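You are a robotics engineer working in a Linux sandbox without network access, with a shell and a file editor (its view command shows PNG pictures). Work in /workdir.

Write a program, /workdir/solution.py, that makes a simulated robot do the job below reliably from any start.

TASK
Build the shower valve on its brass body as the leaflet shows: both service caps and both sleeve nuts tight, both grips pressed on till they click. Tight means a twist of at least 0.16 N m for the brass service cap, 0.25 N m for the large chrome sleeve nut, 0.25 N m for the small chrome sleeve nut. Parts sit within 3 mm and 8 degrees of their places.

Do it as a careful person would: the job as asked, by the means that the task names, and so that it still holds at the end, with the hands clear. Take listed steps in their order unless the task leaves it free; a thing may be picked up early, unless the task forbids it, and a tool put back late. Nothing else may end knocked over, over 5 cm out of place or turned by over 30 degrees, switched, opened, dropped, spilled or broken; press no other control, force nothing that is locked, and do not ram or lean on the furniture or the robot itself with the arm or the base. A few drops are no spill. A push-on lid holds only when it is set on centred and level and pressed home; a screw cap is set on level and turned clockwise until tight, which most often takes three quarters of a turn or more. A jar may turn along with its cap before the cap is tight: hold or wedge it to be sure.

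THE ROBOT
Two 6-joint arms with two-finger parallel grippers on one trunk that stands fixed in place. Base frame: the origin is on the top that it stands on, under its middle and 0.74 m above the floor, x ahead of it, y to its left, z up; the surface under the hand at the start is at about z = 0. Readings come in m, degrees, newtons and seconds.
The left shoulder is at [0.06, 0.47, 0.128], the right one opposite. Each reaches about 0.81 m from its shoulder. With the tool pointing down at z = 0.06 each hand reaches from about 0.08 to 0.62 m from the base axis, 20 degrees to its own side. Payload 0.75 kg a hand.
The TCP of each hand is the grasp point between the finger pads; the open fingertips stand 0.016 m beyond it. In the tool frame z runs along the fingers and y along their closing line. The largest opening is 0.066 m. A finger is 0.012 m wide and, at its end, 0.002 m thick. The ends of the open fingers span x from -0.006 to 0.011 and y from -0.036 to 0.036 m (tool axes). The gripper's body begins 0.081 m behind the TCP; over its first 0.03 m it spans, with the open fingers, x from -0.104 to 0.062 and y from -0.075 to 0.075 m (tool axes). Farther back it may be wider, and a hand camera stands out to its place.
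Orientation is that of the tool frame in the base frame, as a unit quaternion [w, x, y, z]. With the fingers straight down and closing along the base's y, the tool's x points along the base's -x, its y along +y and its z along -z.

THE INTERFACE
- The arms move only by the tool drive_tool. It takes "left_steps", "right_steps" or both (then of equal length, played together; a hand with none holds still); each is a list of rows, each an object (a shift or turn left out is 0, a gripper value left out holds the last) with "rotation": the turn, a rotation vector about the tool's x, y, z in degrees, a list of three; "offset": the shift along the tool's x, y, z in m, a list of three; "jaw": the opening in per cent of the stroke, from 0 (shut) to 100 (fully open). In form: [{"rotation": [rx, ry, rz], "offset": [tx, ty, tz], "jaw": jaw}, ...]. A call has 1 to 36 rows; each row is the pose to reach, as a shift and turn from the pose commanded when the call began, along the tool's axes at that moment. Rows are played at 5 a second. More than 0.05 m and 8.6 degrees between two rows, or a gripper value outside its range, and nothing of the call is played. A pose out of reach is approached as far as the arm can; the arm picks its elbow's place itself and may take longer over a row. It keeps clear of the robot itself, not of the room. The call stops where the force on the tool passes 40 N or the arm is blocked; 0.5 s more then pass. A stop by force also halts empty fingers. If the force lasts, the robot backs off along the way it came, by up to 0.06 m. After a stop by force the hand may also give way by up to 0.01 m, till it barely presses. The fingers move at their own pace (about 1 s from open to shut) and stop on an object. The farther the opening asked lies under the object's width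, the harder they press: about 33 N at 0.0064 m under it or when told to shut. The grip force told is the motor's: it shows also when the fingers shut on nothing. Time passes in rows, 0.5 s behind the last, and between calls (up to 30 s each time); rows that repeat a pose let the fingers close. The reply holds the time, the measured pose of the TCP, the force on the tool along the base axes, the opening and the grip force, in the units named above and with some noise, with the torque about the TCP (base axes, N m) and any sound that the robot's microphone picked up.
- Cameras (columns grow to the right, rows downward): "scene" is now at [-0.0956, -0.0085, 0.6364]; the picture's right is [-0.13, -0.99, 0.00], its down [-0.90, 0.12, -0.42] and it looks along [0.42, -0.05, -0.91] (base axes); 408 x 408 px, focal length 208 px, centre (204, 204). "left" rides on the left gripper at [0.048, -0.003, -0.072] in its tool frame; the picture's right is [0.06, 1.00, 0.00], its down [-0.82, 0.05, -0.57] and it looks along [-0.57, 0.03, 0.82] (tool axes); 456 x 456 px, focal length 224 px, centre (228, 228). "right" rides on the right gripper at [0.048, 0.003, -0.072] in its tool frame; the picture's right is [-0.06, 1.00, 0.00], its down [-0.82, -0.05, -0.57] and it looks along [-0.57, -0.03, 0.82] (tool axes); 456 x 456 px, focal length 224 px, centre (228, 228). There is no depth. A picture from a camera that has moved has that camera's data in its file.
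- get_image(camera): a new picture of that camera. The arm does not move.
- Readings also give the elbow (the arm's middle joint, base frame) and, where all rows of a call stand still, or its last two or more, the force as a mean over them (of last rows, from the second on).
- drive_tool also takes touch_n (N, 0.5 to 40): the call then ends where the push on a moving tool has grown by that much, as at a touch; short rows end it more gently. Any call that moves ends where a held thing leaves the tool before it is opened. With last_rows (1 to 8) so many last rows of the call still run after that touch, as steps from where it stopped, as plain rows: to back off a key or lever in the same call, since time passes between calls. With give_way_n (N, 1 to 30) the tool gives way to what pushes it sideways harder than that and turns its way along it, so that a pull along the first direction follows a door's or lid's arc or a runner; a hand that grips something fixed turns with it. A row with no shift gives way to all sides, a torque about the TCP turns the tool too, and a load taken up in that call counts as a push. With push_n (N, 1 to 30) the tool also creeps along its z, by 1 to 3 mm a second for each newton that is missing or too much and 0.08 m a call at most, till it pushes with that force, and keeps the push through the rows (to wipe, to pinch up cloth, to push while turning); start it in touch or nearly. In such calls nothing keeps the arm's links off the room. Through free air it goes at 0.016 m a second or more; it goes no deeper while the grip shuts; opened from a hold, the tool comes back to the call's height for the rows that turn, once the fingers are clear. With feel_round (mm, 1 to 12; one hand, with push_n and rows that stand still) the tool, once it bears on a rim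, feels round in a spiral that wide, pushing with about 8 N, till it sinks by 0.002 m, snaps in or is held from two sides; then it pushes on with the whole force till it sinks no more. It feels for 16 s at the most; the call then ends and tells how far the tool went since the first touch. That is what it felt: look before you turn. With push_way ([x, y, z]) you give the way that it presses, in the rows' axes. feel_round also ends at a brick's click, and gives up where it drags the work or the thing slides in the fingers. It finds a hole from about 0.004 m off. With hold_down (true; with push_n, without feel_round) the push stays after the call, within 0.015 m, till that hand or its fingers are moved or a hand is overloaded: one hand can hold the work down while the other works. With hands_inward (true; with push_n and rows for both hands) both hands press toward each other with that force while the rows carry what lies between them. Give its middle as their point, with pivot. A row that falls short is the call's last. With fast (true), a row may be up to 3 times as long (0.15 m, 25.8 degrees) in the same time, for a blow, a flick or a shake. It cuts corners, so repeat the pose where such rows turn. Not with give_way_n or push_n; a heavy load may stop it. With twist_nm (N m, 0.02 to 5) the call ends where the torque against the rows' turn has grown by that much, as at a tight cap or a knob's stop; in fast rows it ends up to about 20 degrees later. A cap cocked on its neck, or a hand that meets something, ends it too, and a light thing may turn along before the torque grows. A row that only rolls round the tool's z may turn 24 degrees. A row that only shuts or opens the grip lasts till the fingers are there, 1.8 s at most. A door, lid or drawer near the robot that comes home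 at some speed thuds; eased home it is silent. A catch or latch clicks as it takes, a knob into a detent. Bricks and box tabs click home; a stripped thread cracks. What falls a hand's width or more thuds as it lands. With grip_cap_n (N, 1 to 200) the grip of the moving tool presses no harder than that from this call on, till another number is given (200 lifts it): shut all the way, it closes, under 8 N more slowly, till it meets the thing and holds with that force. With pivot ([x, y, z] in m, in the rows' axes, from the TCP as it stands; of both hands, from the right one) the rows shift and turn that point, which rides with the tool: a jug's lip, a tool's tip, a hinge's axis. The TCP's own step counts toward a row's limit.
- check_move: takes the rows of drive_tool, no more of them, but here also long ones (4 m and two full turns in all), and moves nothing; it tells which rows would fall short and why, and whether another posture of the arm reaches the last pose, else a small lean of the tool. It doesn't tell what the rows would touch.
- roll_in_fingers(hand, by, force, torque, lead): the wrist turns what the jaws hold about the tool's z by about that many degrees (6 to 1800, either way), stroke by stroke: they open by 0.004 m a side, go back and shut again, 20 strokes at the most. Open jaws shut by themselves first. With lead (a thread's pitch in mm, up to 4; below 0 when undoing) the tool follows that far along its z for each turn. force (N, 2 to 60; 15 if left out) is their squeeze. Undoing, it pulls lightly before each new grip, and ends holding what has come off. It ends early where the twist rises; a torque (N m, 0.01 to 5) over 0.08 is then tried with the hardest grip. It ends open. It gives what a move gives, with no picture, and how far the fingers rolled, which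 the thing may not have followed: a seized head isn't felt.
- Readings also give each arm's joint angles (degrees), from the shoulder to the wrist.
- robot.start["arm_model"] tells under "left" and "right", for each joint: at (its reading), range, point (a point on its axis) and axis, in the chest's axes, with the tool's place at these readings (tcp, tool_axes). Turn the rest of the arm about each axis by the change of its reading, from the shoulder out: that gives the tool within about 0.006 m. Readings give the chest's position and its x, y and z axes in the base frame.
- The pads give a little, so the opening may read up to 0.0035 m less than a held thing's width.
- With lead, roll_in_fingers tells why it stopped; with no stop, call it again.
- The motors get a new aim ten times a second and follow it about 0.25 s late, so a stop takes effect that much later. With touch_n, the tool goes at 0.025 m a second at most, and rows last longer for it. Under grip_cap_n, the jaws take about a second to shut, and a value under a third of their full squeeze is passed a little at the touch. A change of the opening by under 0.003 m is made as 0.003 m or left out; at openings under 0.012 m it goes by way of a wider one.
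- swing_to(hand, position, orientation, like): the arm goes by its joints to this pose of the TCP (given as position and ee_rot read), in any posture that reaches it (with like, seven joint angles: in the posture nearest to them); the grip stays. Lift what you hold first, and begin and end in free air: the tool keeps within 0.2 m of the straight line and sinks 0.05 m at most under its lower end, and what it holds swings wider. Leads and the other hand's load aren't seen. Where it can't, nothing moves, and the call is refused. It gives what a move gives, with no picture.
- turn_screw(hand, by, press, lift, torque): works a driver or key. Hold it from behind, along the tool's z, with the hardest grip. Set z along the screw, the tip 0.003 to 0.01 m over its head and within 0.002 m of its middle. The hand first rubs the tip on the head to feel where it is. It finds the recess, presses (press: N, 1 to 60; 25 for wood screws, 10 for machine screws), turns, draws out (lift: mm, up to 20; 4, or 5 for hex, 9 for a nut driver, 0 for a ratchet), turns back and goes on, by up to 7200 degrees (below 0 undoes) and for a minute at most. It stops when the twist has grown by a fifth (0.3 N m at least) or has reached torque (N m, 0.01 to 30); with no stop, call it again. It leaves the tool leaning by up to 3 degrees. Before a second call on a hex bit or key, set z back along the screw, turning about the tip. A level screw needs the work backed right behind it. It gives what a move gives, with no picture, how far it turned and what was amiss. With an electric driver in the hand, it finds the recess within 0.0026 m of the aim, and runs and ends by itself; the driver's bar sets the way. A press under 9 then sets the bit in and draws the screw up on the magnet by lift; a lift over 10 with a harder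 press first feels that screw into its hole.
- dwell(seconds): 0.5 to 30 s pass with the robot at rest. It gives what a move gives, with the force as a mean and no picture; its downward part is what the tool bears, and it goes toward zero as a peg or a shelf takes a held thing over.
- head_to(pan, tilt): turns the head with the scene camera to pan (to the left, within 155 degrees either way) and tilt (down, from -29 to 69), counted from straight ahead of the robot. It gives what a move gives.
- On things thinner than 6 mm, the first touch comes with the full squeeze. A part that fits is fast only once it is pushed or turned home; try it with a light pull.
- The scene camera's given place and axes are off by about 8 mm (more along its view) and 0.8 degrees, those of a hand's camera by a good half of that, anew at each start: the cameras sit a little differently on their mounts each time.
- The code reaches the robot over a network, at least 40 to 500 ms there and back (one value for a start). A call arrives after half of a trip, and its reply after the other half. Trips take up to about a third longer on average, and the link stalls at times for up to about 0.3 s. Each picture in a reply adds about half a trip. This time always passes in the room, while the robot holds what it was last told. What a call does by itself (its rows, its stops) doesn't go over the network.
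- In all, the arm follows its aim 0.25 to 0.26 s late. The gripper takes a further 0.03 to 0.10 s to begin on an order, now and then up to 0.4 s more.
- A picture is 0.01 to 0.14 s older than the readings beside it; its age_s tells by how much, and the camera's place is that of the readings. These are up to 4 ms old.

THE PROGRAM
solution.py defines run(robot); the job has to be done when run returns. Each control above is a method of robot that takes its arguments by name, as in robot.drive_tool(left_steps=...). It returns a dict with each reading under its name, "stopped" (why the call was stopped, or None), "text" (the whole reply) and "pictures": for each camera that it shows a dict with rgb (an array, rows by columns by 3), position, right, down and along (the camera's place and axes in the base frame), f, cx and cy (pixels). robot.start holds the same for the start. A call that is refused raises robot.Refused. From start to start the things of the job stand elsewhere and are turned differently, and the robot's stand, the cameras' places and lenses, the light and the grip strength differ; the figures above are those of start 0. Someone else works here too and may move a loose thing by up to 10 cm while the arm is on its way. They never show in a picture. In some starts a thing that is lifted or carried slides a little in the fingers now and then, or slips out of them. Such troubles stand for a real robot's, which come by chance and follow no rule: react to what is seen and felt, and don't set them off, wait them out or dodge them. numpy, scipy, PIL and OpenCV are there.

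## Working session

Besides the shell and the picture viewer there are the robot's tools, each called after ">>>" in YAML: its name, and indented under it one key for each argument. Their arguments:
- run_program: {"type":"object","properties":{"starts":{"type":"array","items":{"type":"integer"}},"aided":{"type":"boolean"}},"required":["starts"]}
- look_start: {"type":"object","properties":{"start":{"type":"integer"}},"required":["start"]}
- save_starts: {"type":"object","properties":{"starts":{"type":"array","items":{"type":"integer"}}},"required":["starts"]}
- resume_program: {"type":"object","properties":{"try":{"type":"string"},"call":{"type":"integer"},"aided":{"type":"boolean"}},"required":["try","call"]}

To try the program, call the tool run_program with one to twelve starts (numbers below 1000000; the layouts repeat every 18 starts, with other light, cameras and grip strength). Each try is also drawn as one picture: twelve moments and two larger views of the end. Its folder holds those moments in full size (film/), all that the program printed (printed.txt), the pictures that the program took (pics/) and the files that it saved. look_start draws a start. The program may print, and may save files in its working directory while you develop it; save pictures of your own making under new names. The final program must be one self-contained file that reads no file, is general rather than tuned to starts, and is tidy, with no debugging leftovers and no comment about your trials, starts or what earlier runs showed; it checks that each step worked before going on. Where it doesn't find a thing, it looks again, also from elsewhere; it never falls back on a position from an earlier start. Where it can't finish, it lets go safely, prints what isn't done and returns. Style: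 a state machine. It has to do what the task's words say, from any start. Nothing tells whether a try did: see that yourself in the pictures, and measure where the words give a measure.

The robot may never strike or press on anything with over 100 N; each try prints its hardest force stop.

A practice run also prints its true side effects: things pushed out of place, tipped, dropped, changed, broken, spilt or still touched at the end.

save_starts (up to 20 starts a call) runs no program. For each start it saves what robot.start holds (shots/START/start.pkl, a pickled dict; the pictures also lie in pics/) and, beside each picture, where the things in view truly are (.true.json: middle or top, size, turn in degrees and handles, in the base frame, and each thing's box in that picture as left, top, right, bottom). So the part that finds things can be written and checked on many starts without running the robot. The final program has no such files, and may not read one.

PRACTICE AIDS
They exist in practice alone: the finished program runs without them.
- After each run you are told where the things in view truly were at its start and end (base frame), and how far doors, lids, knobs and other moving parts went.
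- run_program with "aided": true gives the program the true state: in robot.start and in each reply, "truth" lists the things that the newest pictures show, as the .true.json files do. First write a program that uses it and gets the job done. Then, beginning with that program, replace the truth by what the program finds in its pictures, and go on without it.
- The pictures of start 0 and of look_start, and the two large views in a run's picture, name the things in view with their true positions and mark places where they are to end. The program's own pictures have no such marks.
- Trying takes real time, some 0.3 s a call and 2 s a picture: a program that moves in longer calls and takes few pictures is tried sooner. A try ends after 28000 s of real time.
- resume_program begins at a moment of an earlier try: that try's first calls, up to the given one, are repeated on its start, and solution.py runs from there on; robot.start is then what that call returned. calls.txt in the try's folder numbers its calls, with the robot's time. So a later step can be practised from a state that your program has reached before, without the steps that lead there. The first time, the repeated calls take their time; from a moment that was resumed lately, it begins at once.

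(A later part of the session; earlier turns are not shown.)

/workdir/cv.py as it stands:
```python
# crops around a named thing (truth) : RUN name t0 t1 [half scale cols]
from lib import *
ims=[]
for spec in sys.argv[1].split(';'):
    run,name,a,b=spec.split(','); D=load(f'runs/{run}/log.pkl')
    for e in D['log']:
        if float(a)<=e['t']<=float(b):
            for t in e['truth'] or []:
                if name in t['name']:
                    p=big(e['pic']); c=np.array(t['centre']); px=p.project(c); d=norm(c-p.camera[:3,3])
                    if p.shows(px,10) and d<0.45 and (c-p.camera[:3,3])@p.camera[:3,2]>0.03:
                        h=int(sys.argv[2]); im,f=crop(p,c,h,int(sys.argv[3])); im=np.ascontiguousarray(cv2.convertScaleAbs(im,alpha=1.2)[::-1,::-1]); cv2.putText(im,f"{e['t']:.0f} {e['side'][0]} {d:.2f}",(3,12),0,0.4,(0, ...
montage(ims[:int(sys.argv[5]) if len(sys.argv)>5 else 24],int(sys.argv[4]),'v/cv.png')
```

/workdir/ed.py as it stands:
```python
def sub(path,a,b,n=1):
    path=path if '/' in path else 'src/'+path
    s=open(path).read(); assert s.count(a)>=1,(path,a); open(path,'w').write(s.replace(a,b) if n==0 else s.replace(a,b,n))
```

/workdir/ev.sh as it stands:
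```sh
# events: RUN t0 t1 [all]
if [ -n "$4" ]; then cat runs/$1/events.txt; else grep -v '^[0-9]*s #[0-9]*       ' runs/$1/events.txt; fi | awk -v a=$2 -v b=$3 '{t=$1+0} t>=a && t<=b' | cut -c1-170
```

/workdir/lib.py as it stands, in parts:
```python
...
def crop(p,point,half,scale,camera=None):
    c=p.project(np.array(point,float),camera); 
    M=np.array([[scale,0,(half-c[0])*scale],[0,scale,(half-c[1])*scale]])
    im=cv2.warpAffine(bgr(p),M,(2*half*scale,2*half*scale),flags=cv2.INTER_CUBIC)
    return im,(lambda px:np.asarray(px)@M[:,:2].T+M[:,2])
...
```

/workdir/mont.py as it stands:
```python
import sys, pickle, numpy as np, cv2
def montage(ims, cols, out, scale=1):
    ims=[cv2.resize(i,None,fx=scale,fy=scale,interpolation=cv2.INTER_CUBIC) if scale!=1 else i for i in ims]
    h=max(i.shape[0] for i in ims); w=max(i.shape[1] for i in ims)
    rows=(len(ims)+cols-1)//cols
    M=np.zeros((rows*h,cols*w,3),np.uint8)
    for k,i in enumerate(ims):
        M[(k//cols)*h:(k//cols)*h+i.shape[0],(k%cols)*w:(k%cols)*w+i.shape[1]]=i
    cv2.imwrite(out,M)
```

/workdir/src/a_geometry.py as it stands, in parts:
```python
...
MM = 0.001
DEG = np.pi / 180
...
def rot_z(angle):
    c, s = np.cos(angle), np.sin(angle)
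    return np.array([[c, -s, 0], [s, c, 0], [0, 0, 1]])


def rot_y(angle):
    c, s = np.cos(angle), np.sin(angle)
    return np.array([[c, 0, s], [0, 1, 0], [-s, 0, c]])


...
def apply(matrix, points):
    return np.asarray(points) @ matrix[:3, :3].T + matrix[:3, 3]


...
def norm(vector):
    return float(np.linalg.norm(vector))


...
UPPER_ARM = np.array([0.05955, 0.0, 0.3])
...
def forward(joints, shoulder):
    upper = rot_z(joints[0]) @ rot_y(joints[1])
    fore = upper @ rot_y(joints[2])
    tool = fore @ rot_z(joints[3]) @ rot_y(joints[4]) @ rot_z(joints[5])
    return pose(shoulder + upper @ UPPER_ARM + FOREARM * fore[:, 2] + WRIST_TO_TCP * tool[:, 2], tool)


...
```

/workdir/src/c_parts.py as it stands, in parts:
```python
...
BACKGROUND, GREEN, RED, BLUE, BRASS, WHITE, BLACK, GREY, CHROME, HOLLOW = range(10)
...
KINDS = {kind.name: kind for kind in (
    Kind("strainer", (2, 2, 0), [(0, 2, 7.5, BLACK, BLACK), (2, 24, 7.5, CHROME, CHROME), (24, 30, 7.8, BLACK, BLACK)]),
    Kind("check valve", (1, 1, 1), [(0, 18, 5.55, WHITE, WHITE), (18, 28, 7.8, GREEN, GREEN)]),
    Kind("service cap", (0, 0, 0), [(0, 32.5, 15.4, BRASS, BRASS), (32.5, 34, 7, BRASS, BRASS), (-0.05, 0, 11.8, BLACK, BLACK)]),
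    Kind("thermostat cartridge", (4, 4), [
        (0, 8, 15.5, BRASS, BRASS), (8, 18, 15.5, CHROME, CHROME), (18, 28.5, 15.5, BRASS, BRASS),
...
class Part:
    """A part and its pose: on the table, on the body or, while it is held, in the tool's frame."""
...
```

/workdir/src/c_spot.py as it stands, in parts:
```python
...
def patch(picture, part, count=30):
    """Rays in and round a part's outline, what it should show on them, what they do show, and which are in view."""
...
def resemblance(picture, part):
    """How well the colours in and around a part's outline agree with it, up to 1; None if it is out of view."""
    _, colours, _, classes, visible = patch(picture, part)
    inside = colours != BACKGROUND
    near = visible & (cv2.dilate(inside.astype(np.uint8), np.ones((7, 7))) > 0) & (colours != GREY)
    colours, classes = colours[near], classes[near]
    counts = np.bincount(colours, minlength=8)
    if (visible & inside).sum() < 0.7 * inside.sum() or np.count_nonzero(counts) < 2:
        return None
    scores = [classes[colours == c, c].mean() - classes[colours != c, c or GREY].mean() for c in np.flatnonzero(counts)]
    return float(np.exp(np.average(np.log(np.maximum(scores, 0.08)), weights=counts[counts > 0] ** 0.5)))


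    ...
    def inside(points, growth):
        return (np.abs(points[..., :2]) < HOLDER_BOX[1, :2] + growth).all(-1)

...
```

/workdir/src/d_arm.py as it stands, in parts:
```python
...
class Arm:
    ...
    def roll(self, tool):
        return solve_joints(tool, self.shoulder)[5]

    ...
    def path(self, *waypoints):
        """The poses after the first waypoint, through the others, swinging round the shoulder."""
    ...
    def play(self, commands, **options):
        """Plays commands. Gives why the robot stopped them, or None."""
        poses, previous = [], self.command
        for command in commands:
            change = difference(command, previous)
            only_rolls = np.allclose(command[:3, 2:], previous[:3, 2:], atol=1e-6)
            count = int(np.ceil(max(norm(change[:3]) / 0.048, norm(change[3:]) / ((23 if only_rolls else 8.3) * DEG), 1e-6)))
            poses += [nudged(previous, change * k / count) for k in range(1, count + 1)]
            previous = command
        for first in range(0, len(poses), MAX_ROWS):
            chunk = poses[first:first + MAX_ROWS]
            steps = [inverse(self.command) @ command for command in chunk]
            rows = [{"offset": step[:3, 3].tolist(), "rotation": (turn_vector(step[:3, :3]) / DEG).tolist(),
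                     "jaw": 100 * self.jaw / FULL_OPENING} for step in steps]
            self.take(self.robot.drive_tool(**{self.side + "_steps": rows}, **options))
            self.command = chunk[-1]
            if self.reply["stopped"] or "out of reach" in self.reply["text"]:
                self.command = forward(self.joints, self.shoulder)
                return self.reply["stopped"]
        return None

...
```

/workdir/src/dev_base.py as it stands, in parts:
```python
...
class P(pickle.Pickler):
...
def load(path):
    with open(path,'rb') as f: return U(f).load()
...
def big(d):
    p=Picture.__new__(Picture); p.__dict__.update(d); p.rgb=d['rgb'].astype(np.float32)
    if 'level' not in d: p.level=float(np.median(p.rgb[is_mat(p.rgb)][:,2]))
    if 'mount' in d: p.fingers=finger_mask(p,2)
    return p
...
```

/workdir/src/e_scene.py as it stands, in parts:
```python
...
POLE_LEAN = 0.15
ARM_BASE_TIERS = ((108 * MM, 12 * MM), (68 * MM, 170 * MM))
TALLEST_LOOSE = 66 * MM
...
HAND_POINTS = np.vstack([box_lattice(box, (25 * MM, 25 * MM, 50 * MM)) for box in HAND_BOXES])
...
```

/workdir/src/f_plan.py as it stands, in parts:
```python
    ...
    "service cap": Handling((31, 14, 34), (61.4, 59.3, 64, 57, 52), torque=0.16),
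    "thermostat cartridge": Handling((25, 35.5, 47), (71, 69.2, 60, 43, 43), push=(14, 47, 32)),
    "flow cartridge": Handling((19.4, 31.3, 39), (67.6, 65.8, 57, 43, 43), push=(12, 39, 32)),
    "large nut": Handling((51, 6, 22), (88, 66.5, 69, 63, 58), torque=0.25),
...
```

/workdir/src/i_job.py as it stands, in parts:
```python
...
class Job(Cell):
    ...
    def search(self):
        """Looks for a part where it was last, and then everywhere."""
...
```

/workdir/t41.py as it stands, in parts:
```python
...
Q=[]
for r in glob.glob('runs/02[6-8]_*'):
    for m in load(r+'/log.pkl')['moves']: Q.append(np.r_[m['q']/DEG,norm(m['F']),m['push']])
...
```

```bash
cd /workdir; cat > t42.py <<'E'
from lib import *
Q=np.load('v/q.npy')
U,i=np.unique((Q[:,:6]/3).round(),axis=0,return_index=True); U=Q[i]
U=np.vstack([U[U[:,2]>130],[[-82,-20,144,-12,73,137,99,0],[-84,-16,144,-11,71,135,99,0],[-86,-13,144,-10,69,133,99,0],[24,-18,153,-38,28,-149,99,0]]])
rows=[]
for q in U:
    j=q[:6]*DEG; T=forward(j,0); P=apply(T,HAND_POINTS)@rot_z(j[0]); 
    up=rot_y(j[1])@UPPER_ARM; t=np.clip(P@up/(up@up),0,1); d=np.linalg.norm(P-t[:,None]*up,axis=1); k=d.argmin()
    rows.append((d[k],t[k],P[k],HAND_POINTS[k],q))
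rows.sort(key=lambda r:r[0])
for n,r in enumerate(rows):
    if n<22 or r[4][6]>12 and r[0]<0.13: print(n,f'{r[0]/MM:.0f} t{r[1]:.2f}',(r[2]/MM).round(),(r[3]/MM).round(),r[4].round())
E
python3 t42.py
```

```text
0 90 t0.00 [89. -8. -9.] [-35.  75. -81.] [ -71.  -17.  151.   12.   57. -143.    5.    0.]
1 90 t0.01 [87. -9. 22.] [-35.  75. -81.] [ -71.  -22.  148.   11.   66. -141.    7.    0.]
2 90 t0.00 [89. -8. 13.] [-35.  75. -81.] [ -71.  -21.  148.   12.   63. -141.    5.    0.]
3 91 t0.00 [90. -9.  5.] [-35.  75. -81.] [ -71.  -19.  149.   12.   61. -142.    5.    0.]
4 92 t0.02 [89. -7. 23.] [-35.  75. -81.] [ -71.  -23.  147.   11.   66. -140.    5.    0.]
5 92 t0.00 [ 79. -47.   6.] [  35.  -75. -130.] [ 80. -17. 159. -51.  44.  99.   4.   0.]
6 93 t0.01 [ 78. -47.  16.] [  35.  -75. -130.] [ 80. -20. 158. -48.  46.  95.   5.   0.]
7 93 t0.00 [ 92.  -5. -11.] [ 65.  -8. -62.] [ 20. -29. 152.   2.  57.  -2.   4.   0.]
8 93 t0.03 [ 77. -47.  25.] [  35.  -75. -130.] [ 80. -22. 158. -46.  48.  91.   4.   0.]
9 94 t0.01 [ 79. -47.  17.] [  35.  -75. -130.] [ 79. -20. 158. -48.  46.  94.   5.   0.]
10 94 t0.00 [93. -2. -9.] [ 65.  -8. -62.] [ 20. -29. 152.   2.  57.   0.   5.   0.]
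11 94 t0.00 [ 93.  -3. -10.] [ 65.  -8. -62.] [ 20. -28. 152.   1.  57.   3.   7.   0.]
12 95 t0.00 [94. -4.  9.] [  65.   -8. -110.] [ 20. -23. 155.   1.  48.   2.   4.   0.]
13 95 t0.00 [94. -7.  9.] [  65.   -8. -110.] [ 21. -23. 155.   1.  49.   0.   6.   0.]
14 95 t0.00 [ 90. -16.  26.] [ 65. -25. -62.] [ 20. -34. 147.   2.  67.   4.   5.   0.]
15 95 t0.03 [ 80. -46.  25.] [  35.  -75. -130.] [ 80. -22. 157. -46.  48.  92.   6.   0.]
16 95 t0.00 [94.  9. -9.] [ 65.   8. -62.] [ 19. -28. 152.   1.  57.  -1.   8.   0.]
17 95 t0.00 [94. -4. 17.] [  65.   -8. -110.] [ 20. -24. 154.   2.  51.   1.   5.   0.]
18 95 t0.00 [ 93.  -3. -19.] [ 65.  -8. -62.] [ 20. -27. 153.   2.  54.   1.   4.   0.]
19 95 t0.00 [95.  3. 11.] [  65.    8. -110.] [ 47. -32. 157.  -1.  42.  -2.   4.   0.]
20 96 t0.00 [95.  1.  4.] [ 65.  -8. -62.] [ 38. -32. 150.   4.  60.   0.   5.   0.]
21 96 t0.00 [95.  1. -5.] [ 65.  -8. -62.] [ 38. -30. 151.   4.  58.   0.   2.   0.]
29 97 t0.09 [92.  2. 41.] [-35. -75. -81.] [-82. -20. 144. -12.  73. 137.  99.   0.]
41 99 t0.07 [97.  2. 31.] [-35. -75. -81.] [-84. -16. 144. -11.  71. 135.  99.   0.]
50 101 t0.00 [101.  -4.  -5.] [-104.  -20. -140.] [  24.  -18.  153.  -38.   28. -149.   18.    0.]
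58 102 t0.06 [101.   1.  23.] [-35. -75. -81.] [-86. -13. 144. -10.  69. 133.  99.   0.]
60 102 t0.00 [102.  -4.  -5.] [-104.  -20. -140.] [  24.  -18.  153.  -38.   28. -149.   99.    0.]
```

```bash
cd /workdir; t=$(grep 'tighten small nut' runs/028_start114/events.txt | head -1 | cut -d's' -f1); sh ev.sh 028_start114 $((t-30)) $((t+110)) all | cut -c1-120; grep -h 'tight with' runs/028*/printed.txt | awk '{print $(NF-1)}' | sort -n | tr '\n' ' '
```

```text
1628s #820 carry small nut left
1633s #821 set_on small nut left
1633s #822    truth [0.34, 0.097, 0.128] tilt 0 foot 117.00 yaw -25.00 inhand [-0.9 -1.5 -0.1] tilt 0.3
1642s #828       F0 z82.1 xy0.3,-0.7 aim0.0,0.0,81.1 read[0.8, -1.4, 2.2]  
1643s #829       F0 z78.6 xy-0.4,0.1 aim0.0,0.0,78.1 read[0.8, -1.6, 3.1]  
1644s #830       F0 z74.8 xy-0.6,-0.5 aim0.0,0.0,74.6 read[0.2, -2.0, 2.7]  
1645s #831       F0 z71.5 xy-0.4,-1.1 aim0.0,0.0,70.8 read[0.9, -1.5, 2.4]  
1646s #832       F0 z67.7 xy0.1,-0.8 aim0.0,0.0,67.5 read[1.0, -0.9, 6.0]  
1648s #833       F0 z65.5 xy1.4,-0.4 aim0.0,0.0,63.7 read[1.0, 1.0, 5.6]  
1649s #834       F0 z61.8 xy1.2,0.1 aim0.0,0.0,61.5 read[2.3, -2.3, 7.4]  
1650s #835       F0 z60.9 xy1.4,-0.4 aim0.0,0.0,57.8 read[1.8, -1.5, 12.1]  
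1652s #836       F3 z60.2 xy2.1,-1.0 aim0.0,0.0,56.9 read[-0.4, 1.7, 8.3]  
1653s #837       F6 z60.1 xy2.2,-1.1 aim0.0,0.0,56.2 read[3.2, -2.7, 17.4]  
1654s #838       F0 z60.2 xy2.1,-1.0 aim0.0,0.0,56.2 read[-3.8, 5.7, 5.2]  
1657s #840 inspect small nut left
1657s #841    truth [0.341, 0.098, 0.073] tilt 13 foot 56.00 yaw -32.00
1657s #841 tighten small nut left
1664s #843    truth [0.341, 0.098, 0.073] tilt 13 foot 56.00 yaw -32.00
1682s #850       roll144.5 aim145.0 T0.05 op41.8 miss [ 0.7  1.1 -4.9]  
1683s #851       roll144.9 aim145.0 T0.04 op41.8 miss [ 0.7  1.1 -5. ]  
1688s #853       roll-160.2 aim-160.0 T0.02 op58.8 miss [-1.1  0.8 -5. ]  
1698s #856       roll144.5 aim145.0 T0.05 op41.8 miss [-0.9  1.2 -5.9]  
1699s #857       roll144.6 aim145.0 T0.02 op41.8 miss [-0.9  1.2 -5.9]  
1705s #859       roll-160.2 aim-160.0 T-0.02 op58.8 miss [-1.3  0.9 -4.6]  
1715s #862       roll145.0 aim145.0 T0.02 op42.0 miss [-0.4  1.  -4.5]  
1716s #863       roll145.0 aim145.0 T0.03 op42.0 miss [-0.4  1.  -4.5]  
1721s #865       roll-159.7 aim-160.0 T-0.01 op59.0 miss [-0.2  0.2 -2.4]  
1726s #868       roll-144.6 aim-144.5 T0.04 op42.2 miss [ 0.5  0.2 -2.1]  
1740s #870       roll144.9 aim145.0 T0.04 op42.0 miss [ 1.5  0.5 -3.4]  
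1746s #872       roll-159.9 aim-160.0 T0.00 op59.0 miss [-0.4  0.7 -2.1]  
1749s #875       roll-160.3 aim-160.4 T-0.06 op42.4 miss [ 0.5  0.5 -1.7]  
1752s #876       roll-136.5 aim-136.5 T-0.27 op42.0 miss [ 0.3  0.3 -1.8] STOP 
1753s #877       roll-136.3 aim-135.3 T0.14 op42.0 miss [ 0.2  0.3 -1.8]  
1754s #878       roll-135.6 aim-134.1 T0.31 op42.0 miss [ 0.2  0.4 -1.8]  
1756s #879       roll-134.6 aim-132.9 T0.32 op42.0 miss [ 0.2  0.6 -1.8]  
1757s #880       roll-133.5 aim-131.7 T0.26 op41.8 miss [ 0.3  0.6 -1.8]  
1758s #881       roll-132.7 aim-130.5 T0.33 op41.8 miss [ 0.3  0.5 -1.8]  
1760s #882       roll-131.9 aim-129.3 T0.42 op41.8 miss [ 0.3  0.7 -1.8]  
1761s #883       roll-130.8 aim-128.1 T0.52 op41.8 miss [ 0.4  0.8 -1.8]  
1762s #884       roll-130.6 aim-130.5 T0.12 op41.8 miss [ 0.4  0.8 -1.8]  
1765s #886 next_step small nut left
1765s #886 choose stop ring left
1765s #886 approach stop ring left tilt 16 w40 way 0->0 at [346. -72.   5.] b0.63 r 0.61 relay False
1070 1071 1072 1073 1073 1074 1075 1077 1077 1078 1078 1081 1081 1081 1081 1081 1082 1082 1085 1086 1086 1086 1086 1087 1087 1088 1089 1091 1092 1092 1093 1093 1094 1094 1094 1096 1097 1100 1100 1100 1104 1108 1125 1249 
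```

```bash
cd /workdir; cat ed.py; python3 - <<'E'
from ed import sub
sub('c_parts','(-0.05, 0, 11.8, BLACK, BLACK)]','(-0.05, 0, 11.8, RED, RED)]')
E
git status 2>/dev/null | head -1; grep -n '11.8' src/c_parts.py
```

```text
def sub(path,a,b,n=1):
    path=path if '/' in path else 'src/'+path
    s=open(path).read(); assert s.count(a)>=1,(path,a); open(path,'w').write(s.replace(a,b) if n==0 else s.replace(a,b,n))
61:    Kind("service cap", (0, 0, 0), [(0, 32.5, 15.4, BRASS, BRASS), (32.5, 34, 7, BRASS, BRASS), (-0.05, 0, 11.8, BLACK, BLACK)]),Traceback (most recent call last):
  File "<stdin>", line 2, in <module>
  File "/workdir/ed.py", line 3, in sub
    s=open(path).read(); assert s.count(a)>=1,(path,a); open(path,'w').write(s.replace(a,b) if n==0 else s.replace(a,b,n))
      ~~~~^^^^^^
FileNotFoundError: [Errno 2] No such file or directory: 'src/c_parts'
```

```bash
cd /workdir; python3 - <<'E'
from ed import sub
sub('c_parts.py','(-0.05, 0, 11.8, BLACK, BLACK)]','(-0.05, 0, 11.8, RED, RED)]')
sub('f_plan.py','push=(14, 47, 32)','push=(17, 47, 32)')
sub('f_plan.py','push=(12, 39, 32)','push=(14, 39, 32)')
sub('e_scene.py','(68 * MM, 170 * MM))','(85 * MM, 190 * MM))')
sub('d_arm.py','''            if self.reply["stopped"] or "out of reach" in self.reply["text"]:
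                self.command = forward(self.joints, self.shoulder)
                return self.reply["stopped"]
''','''            if self.reply["stopped"] or "out of reach" in self.reply["text"]:
                self.command = forward(self.joints, self.shoulder)
                return self.reply["stopped"] or "a pose is out of reach"
''')
E
python3 t40.py 028_start110 770 1400 | grep -v bore; (python3 t38.py '028_start1[01][0-4]' > v/t38a.txt &  python3 t38.py '028_start1[01][5-9]' > v/t38b.txt; wait); cat v/t38a.txt v/t38b.txt
```

```text
783.5 180 [0.48 0.15 0.02]
  way 0 [0.3 0.1 0. ] merit [0.67, 0.65, 0.73, 0.67, 0.43] res [0.61, 0.64, 0.68, 0.63, 0.44] rwr [-0.45, -0.84, -0.75, -0.68, -0.76]
  way 2 [-0.   0.1 -0. ] merit [0.67, 0.69, 0.74, 0.64, 0.42] res [0.69, 0.77, 0.79, 0.73, 0.55] rwr [0.46, 0.85, 0.78, 0.71, 0.75]
100   150 strainer   true t  0 y  -83 | b0.66->0.60 tilt   0 yaw -150 off[ 35. -19.  -0.] | b0.60->0.54 tilt   0 yaw -172 off[ 0. -0. -0.] 7s
100   477 check valv true t 83 y  101 | b0.72->0.70 tilt  83 yaw -167 off[ 1.  0. -1.] 4s
100   811 service ca true t 90 y -162 | b0.56->0.55 tilt  90 yaw  108 off[ 1.  0. -1.] 4s
100   882 service ca true t 90 y   80 | b0.63->0.66 tilt  90 yaw   -9 off[ 1. -0. -1.] 4s
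100  1278 large nut  true t 90 y  -68 | b0.69->0.70 tilt  90 yaw -157 off[ 0.  1. -1.] 6s
100  1370 large nut  true t 90 y   99 | b0.52->0.66 tilt  90 yaw   10 off[ 1.  1. -1.] 4s
103   406 check valv true t 83 y  160 | b0.61->0.64 tilt  83 yaw -109 off[-0.  1. -1.] 4s
103   515 check valv true t 83 y -103 | b0.78->0.76 tilt  83 yaw  -14 off[-1. -0. -1.] 3s
103   842 service ca true t 90 y  150 | b0.64->0.58 tilt  90 yaw   61 off[ 1.  0. -1.] 3s
103   929 service ca true t 90 y   90 | b0.61->0.63 tilt  90 yaw    0 off[ 1.  2. -1.] 4s
103  1833 temperatur true t180 y -123 | b0.76->0.73 tilt 180 yaw   47 off[-0.  0. -0.] 4s
110   319 strainer   true t 90 y -147 | b0.62->0.64 tilt  89 yaw  124 off[ 0. -0. -0.] 7s
110   784 service ca true t180 y -117 | b0.61->0.60 tilt 180 yaw  -10 off[-0.  0.  0.] 5s
110   896 service ca true t180 y -156 | b0.60->0.56 tilt 180 yaw   65 off[ 1. -1. -0.] 5s
110  1019 service ca true t180 y  144 | b0.61->0.58 tilt 180 yaw   36 off[ 0.  0. -0.] 5s
110  1268 service ca true t 90 y   77 | b0.64->0.61 tilt  90 yaw  -14 off[-0.  0. -1.] 5s
110  1681 flow cartr true t 83 y  -78 | b0.61->0.60 tilt  82 yaw   -7 off[ 1. -0. -0.] 7s
111   435 check valv true t 83 y   11 | b0.76->0.77 tilt  83 yaw  125 off[-1.  0. -1.] 4s
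111   948 thermostat true t 82 y -127 | b0.62->0.62 tilt  82 yaw  143 off[ 0.  1. -0.] 6s
111  1731 flow grip  true t 90 y   85 | b0.74->0.76 tilt  90 yaw   -5 off[ 0.  1. -1.] 4s
112   405 check valv true t180 y   34 | b0.82->0.82 tilt 180 yaw   69 off[-1. -0. -0.] 4s
112   486 check valv true t 83 y  -91 | b0.77->0.75 tilt  83 yaw -177 off[-0. -0.  0.] 4s
112   912 service ca true t 90 y  150 | b0.64->0.63 tilt  90 yaw   59 off[ 2. -0. -1.] 3s
112   986 service ca true t 90 y   71 | b0.66->0.67 tilt  90 yaw  -20 off[ 0. -0. -1.] 5s
112  1626 large nut  true t180 y  -31 | b0.65->0.65 tilt 180 yaw -173 off[ 0. -0.  0.] 5s
112  1712 large nut  true t 90 y  120 | b0.58->0.72 tilt  90 yaw -150 off[ 1.  1. -1.] 5s
113   221 strainer   true t 90 y   72 | b0.69->0.71 tilt  89 yaw  -19 off[ 1. -0. -0.] 6s
113   287 strainer   true t 90 y   89 | b0.68->0.72 tilt  89 yaw   -1 off[ 0.  1. -0.] 4s
113   750 service ca true t  0 y  -14 | b0.65->0.64 tilt   0 yaw  136 off[-1.  0.  0.] | b0.27->0.24 tilt  90 yaw   -6 off[ -7. -36.  10.] 8s
113  1051 flow cartr true t 83 y  -15 | b0.55->0.55 tilt  82 yaw   82 off[-0.  1. -0.] 5s
113  1121 flow cartr true t 83 y   89 | b0.72->0.73 tilt  82 yaw  180 off[-0.  0. -0.] 5s
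114   268 strainer   true t 90 y  -83 | b0.71->0.74 tilt  89 yaw    8 off[ 0. -0. -0.] 4s
114   336 strainer   true t 90 y -100 | b0.67->0.70 tilt  89 yaw  -10 off[-0.  0. -0.] 5s
114   586 check valv true t 83 y  -87 | b0.81->0.80 tilt  83 yaw -173 off[-1. -0. -1.] 3s
114  1034 thermostat true t 82 y -155 | b0.60->0.59 tilt  82 yaw  113 off[-0.  0. -0.] 4s
114  1978 flow grip  true t180 y   28 | b0.74->0.74 tilt 180 yaw   10 off[-0.  0. -0.] 3s
114  2076 flow grip  true t 90 y   81 | b0.68->0.65 tilt  90 yaw  171 off[-1.  1. -1.] 3s
109   256 check valv true t180 y   88 | b0.80->0.82 tilt 180 yaw   60 off[-0. -0. -0.] 6s
109   409 check valv true t 83 y   55 | b0.79->0.78 tilt  83 yaw  148 off[-0.  0. -1.] 4s
109   716 service ca true t 90 y   35 | b0.67->0.67 tilt  90 yaw  -56 off[-0. -1. -1.] 5s
109  1590 temperatur true t 90 y -100 | b0.77->0.73 tilt  90 yaw  169 off[-0.  0. -1.] 4s
115   253 check valv true t 83 y   -9 | b0.65->0.67 tilt  83 yaw  -70 off[-0. -0. -1.] 4s
115   404 check valv true t 83 y   47 | b0.78->0.77 tilt  83 yaw  -10 off[-0.  1.  0.] 3s
115   721 service ca true t 90 y  -91 | b0.48->0.70 tilt  90 yaw  179 off[-1.  0. -1.] 6s
115  1814 temperatur true t180 y  147 | b0.70->0.65 tilt 180 yaw  132 off[ 0.  1. -0.] 3s
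115  1892 temperatur true t 90 y   90 | b0.63->0.77 tilt  90 yaw  180 off[-0.  1. -0.] 3s
116   403 strainer   true t 90 y   10 | b0.62->0.56 tilt  89 yaw  -80 off[ 1.  0. -0.] 5s
116   904 service ca true t 90 y  -73 | b0.65->0.63 tilt  90 yaw   17 off[ 1. -1. -1.] 4s
116  1013 service ca true t 90 y   80 | b0.68->0.68 tilt  90 yaw  170 off[-1.  0. -1.] 5s
116  1096 service ca true t 90 y -100 | b0.65->0.65 tilt  90 yaw   -9 off[-0.  0. -1.] 5s
116  1551 flow cartr true t 83 y -143 | b0.55->0.53 tilt  82 yaw  -54 off[ 1.  1. -0.] 5s
116  2102 stop ring  true t 90 y  112 | b0.64->0.65 tilt  90 yaw -158 off[-0. -0. -0.] 4s
116  2173 stop ring  true t 90 y -158 | b0.58->0.58 tilt  90 yaw  -68 off[ 0.  1. -0.] 3s
116  2262 stop ring  true t 90 y   99 | b0.50->0.48 tilt  90 yaw -172 off[-0.  2. -0.] 3s
117   194 strainer   true t180 y  103 | b0.66->0.70 tilt 179 yaw -130 off[-0.  0. -1.] 6s
117   384 strainer   true t 90 y -120 | b0.66->0.66 tilt  89 yaw  150 off[-0.  0. -0.] 4s
117   691 check valv true t 83 y   21 | b0.78->0.78 tilt  83 yaw   97 off[ 0. -1. -1.] 4s
117  1265 thermostat true t 82 y -109 | b0.67->0.66 tilt  82 yaw  155 off[-0.  1. -0.] 5sTraceback (most recent call last):
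  File "/workdir/t40.py", line 17, in <module>
    print('    bore rgb',np.percentile(rgb,[20,50,80],axis=0).round().astype(int).tolist(),'level',round(p.level),'classes',cl[m].mean(0).round(2))
                         ~~~~~~~~~~~~~^^^^^^^^^^^^^^^^^^^^^^^
    return _quantile_unchecked(
        a, q, axis, out, overwrite_input, method, keepdims, weights)
    return _ureduce(a,
                    func=_quantile_ureduce_func,
    ...<5 lines>...
                    overwrite_input=overwrite_input,
                    method=method)
    r = func(a, **kwargs)
    result = _quantile(arr,
                       quantiles=q,
    ...<2 lines>...
                       out=out,
                       weights=wgt)
    slices_having_nans = np.isnan(arr[-1, ...])
                                  ~~~^^^^^^^^^
IndexError: index -1 is out of bounds for axis 0 with size 0
```

```bash
cd /workdir; cat > t43.py <<'E'
from lib import *
for r in sorted(glob.glob('runs/02[5-8]_*')):
    if not os.path.exists(r+'/log.pkl'): continue
    seq=[]
    for e in load(r+'/log.pkl')['log']:
        for t in e['truth'] or []:
            if 'ring' in t['name']:
                s=(t['tilt'],round(t['centre'][2]*1000))
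                if not seq or abs(seq[-1][1]-s[0])>20: seq.append((round(e['t']),)+s)
    if len(seq)>1: print(r,seq)
print([t for e in load('runs/028_start116/log.pkl')['log'][-8:] for t in e['truth'] if 'ring' in t['name']][-1])
E
python3 t43.py
```

```text
runs/028_start116 [(43, 0, 5), (2073, 90, 20), (2353, 0, 5)]
{'name': 'red stop ring', 'centre': [0.306, 0.15, 0.085], 'size': [0.04, 0.04, 0.009], 'yaw': -69.0, 'tilt': 0, 'foot_top_z': [0.08, 0.089]}
```

```bash
cd /workdir; python3 cv.py "028_start116,ring,2070,2400" 44 3 6 24; python3 - <<'E'
import cv2,numpy as np
from lib import *
# the leaflet, from the nearest picture that shows it
best=[]
for r in ['028_start116','028_start112','028_start115']:
    for e in load(f'runs/{r}/log.pkl')['log']:
        for t in e['truth'] or []:
            if 'ring' in t['name'] and e['tag'] in('approach','grasp') and e['kind']=='stop ring' and t['tilt']==0:
                p=big(e['pic']); best.append(np.ascontiguousarray(crop(p,np.array(t['centre']),75,2)[0][::-1,::-1]))
montage(best[:10],5,'v/a.png')
E
```

```text
(no output)
```

View /workdir/v/cv.png

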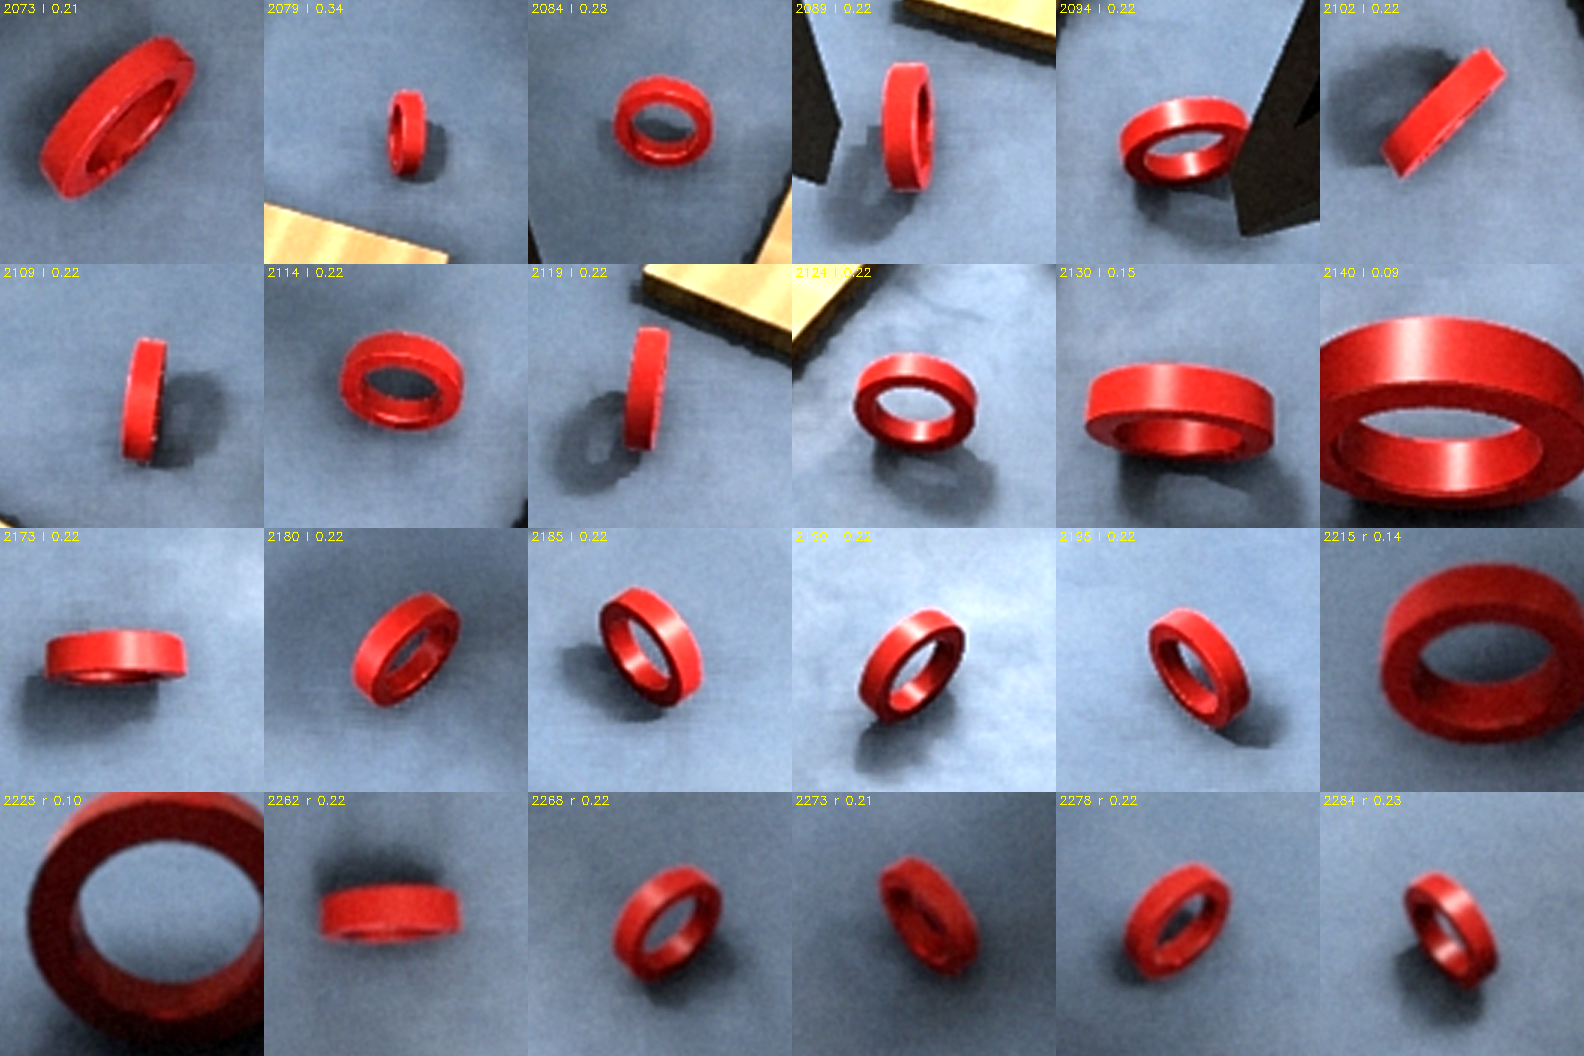

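View /workdir/v/a.png

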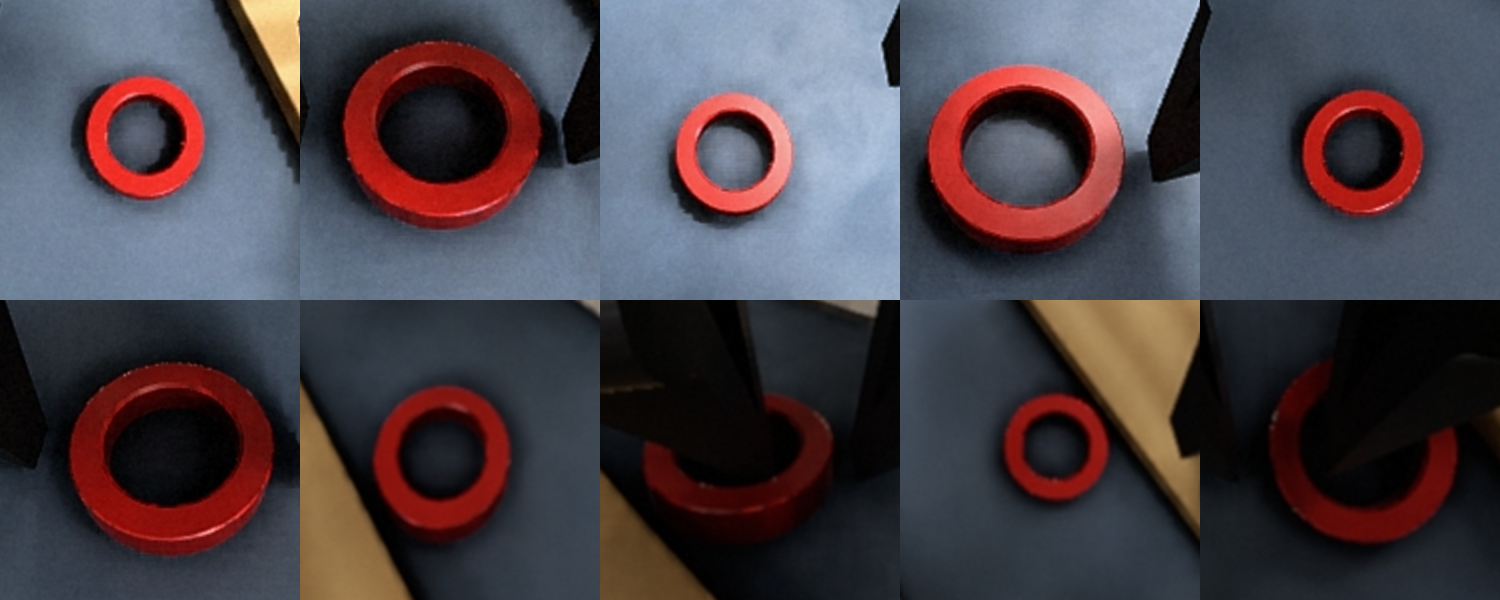

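```bash
cd /workdir; t=$(grep 'choose stop ring' runs/028_start115/events.txt | head -1 | cut -d's' -f1); sh ev.sh 028_start115 $t $((t+190)); cat t34.py | head -30; grep -h '!!' runs/028*/events.txt | grep -v forced | cut -d'!' -f3 | sed 's/[0-9.]\+/N/g' | sort | uniq -c
```

```text
1523s #775 next_step small nut left
1523s #775 choose stop ring left
1523s #775 approach stop ring right tilt 24 w8 way 0->0 at [470.   5.   5.] b0.43 r 0.63 relay True
1536s #778 grasp stop ring right
1543s #784    truth [0.471, 0.003, 0.005] tilt 0 foot 0.00 yaw -92.00
1543s #784 !! it is not where it was
1543s #784 recover stop ring right
1547s #785 choose stop ring right
1551s #787    truth [0.471, 0.003, 0.005] tilt 0 foot 0.00 yaw -92.00
1557s #789    truth [0.471, 0.003, 0.005] tilt 0 foot 0.00 yaw -92.00
1562s #791    truth [0.471, 0.003, 0.005] tilt 0 foot 0.00 yaw -92.00
1566s #793    truth [0.471, 0.003, 0.005] tilt 0 foot 0.00 yaw -92.00
1571s #795    truth [0.471, 0.003, 0.005] tilt 0 foot 0.00 yaw -92.00
1571s #795 choose stop ring right
1571s #795 approach stop ring right tilt -24 w8 way 0->0 at [468.   3.   5.] b0.58 r 0.62 relay True
1580s #797 grasp stop ring right
1587s #803    truth [0.471, 0.003, 0.005] tilt 0 foot 0.00 yaw -92.00
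1587s #803 !! it is not where it was
1587s #803 recover stop ring right
1591s #804 choose stop ring right
1599s #806    truth [0.471, 0.003, 0.005] tilt 0 foot 0.00 yaw -92.00
1605s #808    truth [0.471, 0.003, 0.005] tilt 0 foot 0.00 yaw -92.00
1610s #810    truth [0.471, 0.003, 0.005] tilt 0 foot 0.00 yaw -92.00
1614s #812    truth [0.471, 0.003, 0.005] tilt 0 foot 0.00 yaw -92.00
1619s #814    truth [0.471, 0.003, 0.005] tilt 0 foot 0.00 yaw -92.00
1619s #814 choose stop ring right
1619s #814 approach stop ring right tilt 32 w8 way 0->0 at [468.   3.   5.] b0.59 r 0.62 relay True
1630s #816 grasp stop ring right
1637s #822    truth [0.471, 0.003, 0.005] tilt 0 foot 0.00 yaw -92.00
1640s #824 put_down stop ring right
1663s #836 choose stop ring right
1677s #839    truth [0.144, 0.053, 0.005] tilt 0 foot 0.00 yaw -55.00
1680s #841    truth [0.144, 0.053, 0.005] tilt 0 foot 0.00 yaw -55.00
1685s #843    truth [0.144, 0.053, 0.005] tilt 0 foot 0.00 yaw -55.00
1690s #845    truth [0.144, 0.053, 0.005] tilt 0 foot 0.00 yaw -55.00
1690s #845 choose stop ring right
1690s #845 approach stop ring left tilt 0 w40 way 0->0 at [142.  52.   5.] b0.63 r 0.43 relay False
1698s #847 grasp stop ring left
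1705s #853    truth [0.144, 0.053, 0.005] tilt 0 foot 0.00 yaw -55.00
1709s #855 carry stop ring left
1712s #856 set_on stop ring left
1712s #857    truth [0.304, 0.051, 0.134] tilt 1 foot 129.00 yaw -39.00 inhand [ 0.3 -0.6  0.1] tilt 0.4
# pictures at which a Trouble with a given text was raised: RUNGLOB text
from t22 import *
import re
ims=[]
for run in sorted(glob.glob('runs/'+sys.argv[1])):
    ev=open(run+'/events.txt').read().split('\n'); ts=[float(l.split('s ')[0]) for l in ev if '!!' in l and sys.argv[2] in l]
    if not ts: continue
    D=load(run+'/log.pkl'); cnt=Counter()
    for t in ts:
        e=[e for e in D['log'] if e['t']<=t+0.6][-1]
        cnt[e['kind']]+=1
        if cnt[e['kind']]>int(sys.argv[3]) or e['part'] is None: continue
        p=big(e['pic']); k=KINDS[e['kind']]; part=Part(k,e['part']); h=int(np.clip(0.05*p.scale(part.middle),30,130))
        s=examine(p,part); im=show_fit(p,k,(s or part).pose,h,max(1,round(160/h))); im=cv2.resize(im,(300,300))
        cv2.putText(im,f'{run[-3:]} {e["t"]:.0f} {e["tag"]} {s.score if s else -1:.2f} r{resemblance(p,s or part) or -1:.2f}',(3,12),0,0.45,(0,255,255)); ims.append(im)
montage(ims[:30],6,'v/a.png')
      4  it caught on the rim
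      1  it is not home, and stands N mm above its seat
      7  it is not where it was
      1  it was not found
      1  no hand can take it
      6  the fingers are N mm off
      5  the right hand was stopped: stopped in row N (right hand): the held thing left the tool; the commanded pose is now the measured one
```

```bash
cd /workdir; cat > t44.py <<'E'
from lib import *
rows=[]
for r in sorted(glob.glob('runs/02[6-8]_*')):
    for e in load(r+'/log.pkl')['log']:
        if e['tag']=='grasp':
            p=big(e['pic']); part=Part(KINDS[e['kind']],e['part']); _,col,_,_,vis=patch(p,part); ins=col!=BACKGROUND
            rows.append(((vis&ins).sum()/max(ins.sum(),1),r[5:],e['t'],e['kind'],part.way))
rows.sort(); print(len(rows))
for r in rows[:14]: print('%.2f'%r[0],*r[1:])
E
python3 t44.py; python3 t34.py '028_*' 'not where' 3
```

```text
563
0.67 028_start115 1586.8 stop ring 0
0.70 028_start115 1543.0 stop ring 0
0.79 028_start115 1637.2 stop ring 0
0.81 026_start7 1286.5 stop ring 0
0.98 027_start108 1340.7 thermostat cartridge 0
0.99 028_start110 1799.9 flow cartridge 0
0.99 026_start6 999.5 flow cartridge 0
0.99 027_start103 983.1 service cap 1
0.99 027_start103 1000.1 service cap 1
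0.99 026_start6 756.0 thermostat cartridge 0
0.99 026_start8 632.0 thermostat cartridge 0
1.00 026_start6 937.2 flow cartridge 0
1.00 028_start110 1608.7 flow cartridge 0
1.00 028_start114 1146.1 thermostat cartridge 0
```

View /workdir/v/a.png

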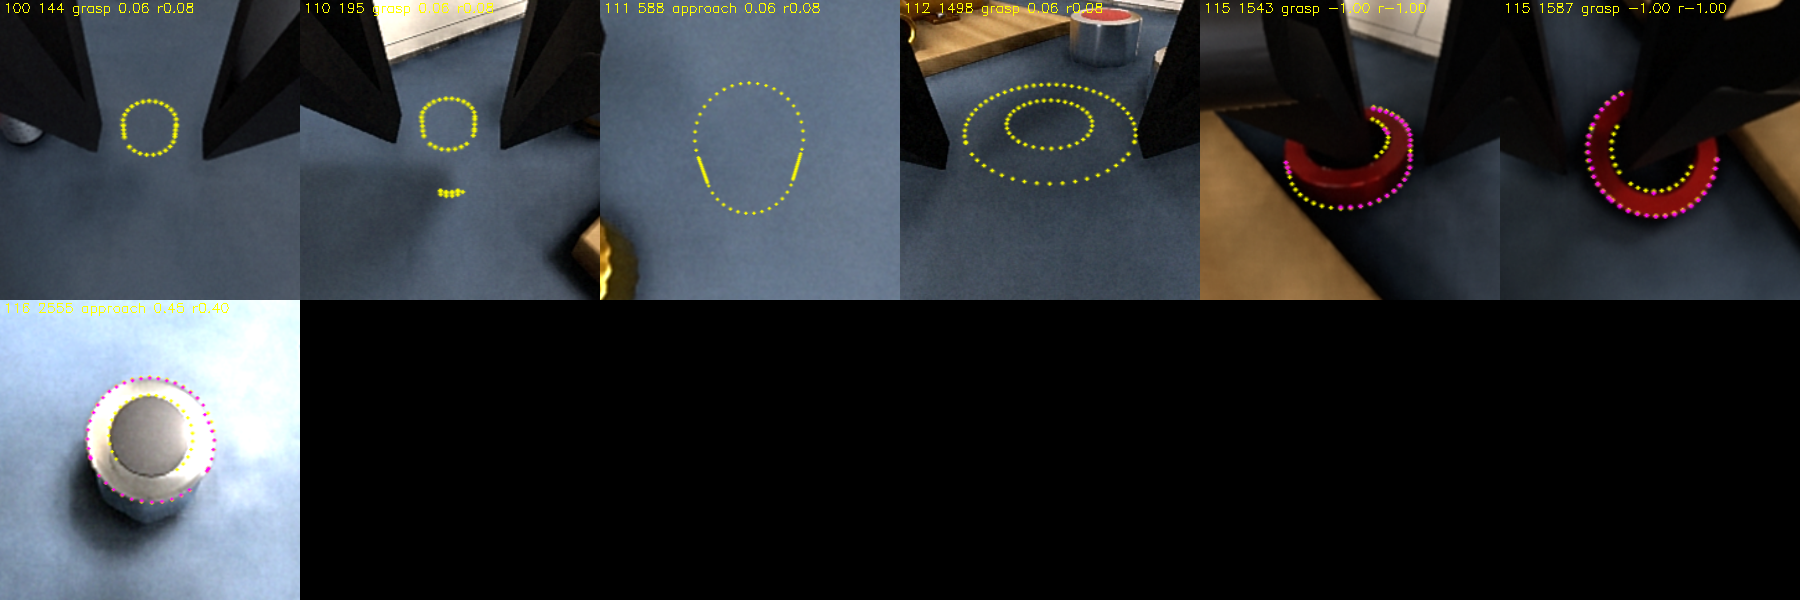

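```bash
cd /workdir; python3 - <<'E'
from ed import sub
sub('c_spot.py','< 0.7 * inside.sum()','< 0.6 * inside.sum()')
E
cat > t45.py <<'E'
import glob,re,sys
for r in sorted(glob.glob('runs/'+sys.argv[1])):
    cur=None
    for l in open(r+'/events.txt'):
        m=re.search(r' tighten (.*) (left|right)',l)
        if m: cur=[m.group(1)]; on=False
        elif cur and 'roll' in l:
            a=re.search(r'roll(\S+) aim(\S+) T(\S+) op(\S+)',l)
            if 'STOP' in l: on=True; cur.append('|S')
            if on: cur.append(a.group(3).replace('0.','.'))
        elif cur and ('next_step' in l or '!!' in l):
            if sys.argv[2] in cur[0]: print(r[5:8],r[-3:],*cur)
            cur=None
E
python3 t45.py '02[78]_*' nut
```

```text
027 101 large nut |S -.35 .54 .38
027 101 small nut |S -.46 .31 .47 .51 .11
027 102 large nut |S -.18 .23 .39 .63 .04
027 102 small nut |S -.39 .28 .42 .48 .08
027 104 large nut |S -.28 .29 .40 .52 .00
027 104 small nut |S -.35 .25 .35 .48 .05
027 105 large nut |S -.52 .40 .55 .14
027 105 small nut |S -.44 .31 .49 .07
027 106 large nut |S -.50 .31 .51 .12
027 106 small nut |S -.12 .25 .32 .53 .01
027 107 large nut |S -.26 .26 .40 .56 .06
027 107 small nut |S -.17 .18 .40 .57 .00
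027 108 large nut |S -.40 .15 .44 .56 .02
027 108 small nut |S -.31 .22 .38 .48 .13
028 100 large nut |S -.17 .29 .39 .47 .73 .03
028 100 small nut |S -.35 .24 .40 .53 .11
028 103 large nut |S -.42 .24 .39 .60 .01
028 103 small nut |S -.46 .40 .47 .53 .16
028 109 large nut |S -.32 .22 .49 .07
028 109 small nut |S -.06 .06 .09 .09 .11 .09 .15 .14 .24 .26 .32 .35 .36 .02
028 110 large nut |S -.40 .37 .48 .09
028 110 small nut |S -.38 .24 .39 .47 .49 .02
028 111 large nut |S -.50 .32 .40 .32 .20 .18 .23 .15 .14 .28 .33 .42 .49 .18
028 111 small nut |S -.43 .26 .37 .47 .56 .10
028 112 large nut |S -.45 .34 .45 .48 .19
028 112 small nut |S -.43 .29 .42 .47 .49 .01
028 113 large nut |S -.18 .27 .47 .63 .08
028 113 small nut |S -.36 .17 .34 .48 -.03
028 114 large nut |S -.47 .26 .42 .47 .54 .08
028 114 small nut |S -.27 .14 .31 .32 .26 .33 .42 .52 .12
028 115 large nut |S -.51 .44 .55 .23
028 115 small nut |S -.43 .31 .47 .50 .06
028 116 large nut |S -.18 .12 .36 .50 .00
028 116 small nut |S -.45 .23 .40 .48 .06
028 117 large nut |S -.58 .38 .56 .18
028 117 small nut |S -.28 .22 .17 .01 .10 .12 .14 .12 .19 .27 .28 .32 .33 .00
```

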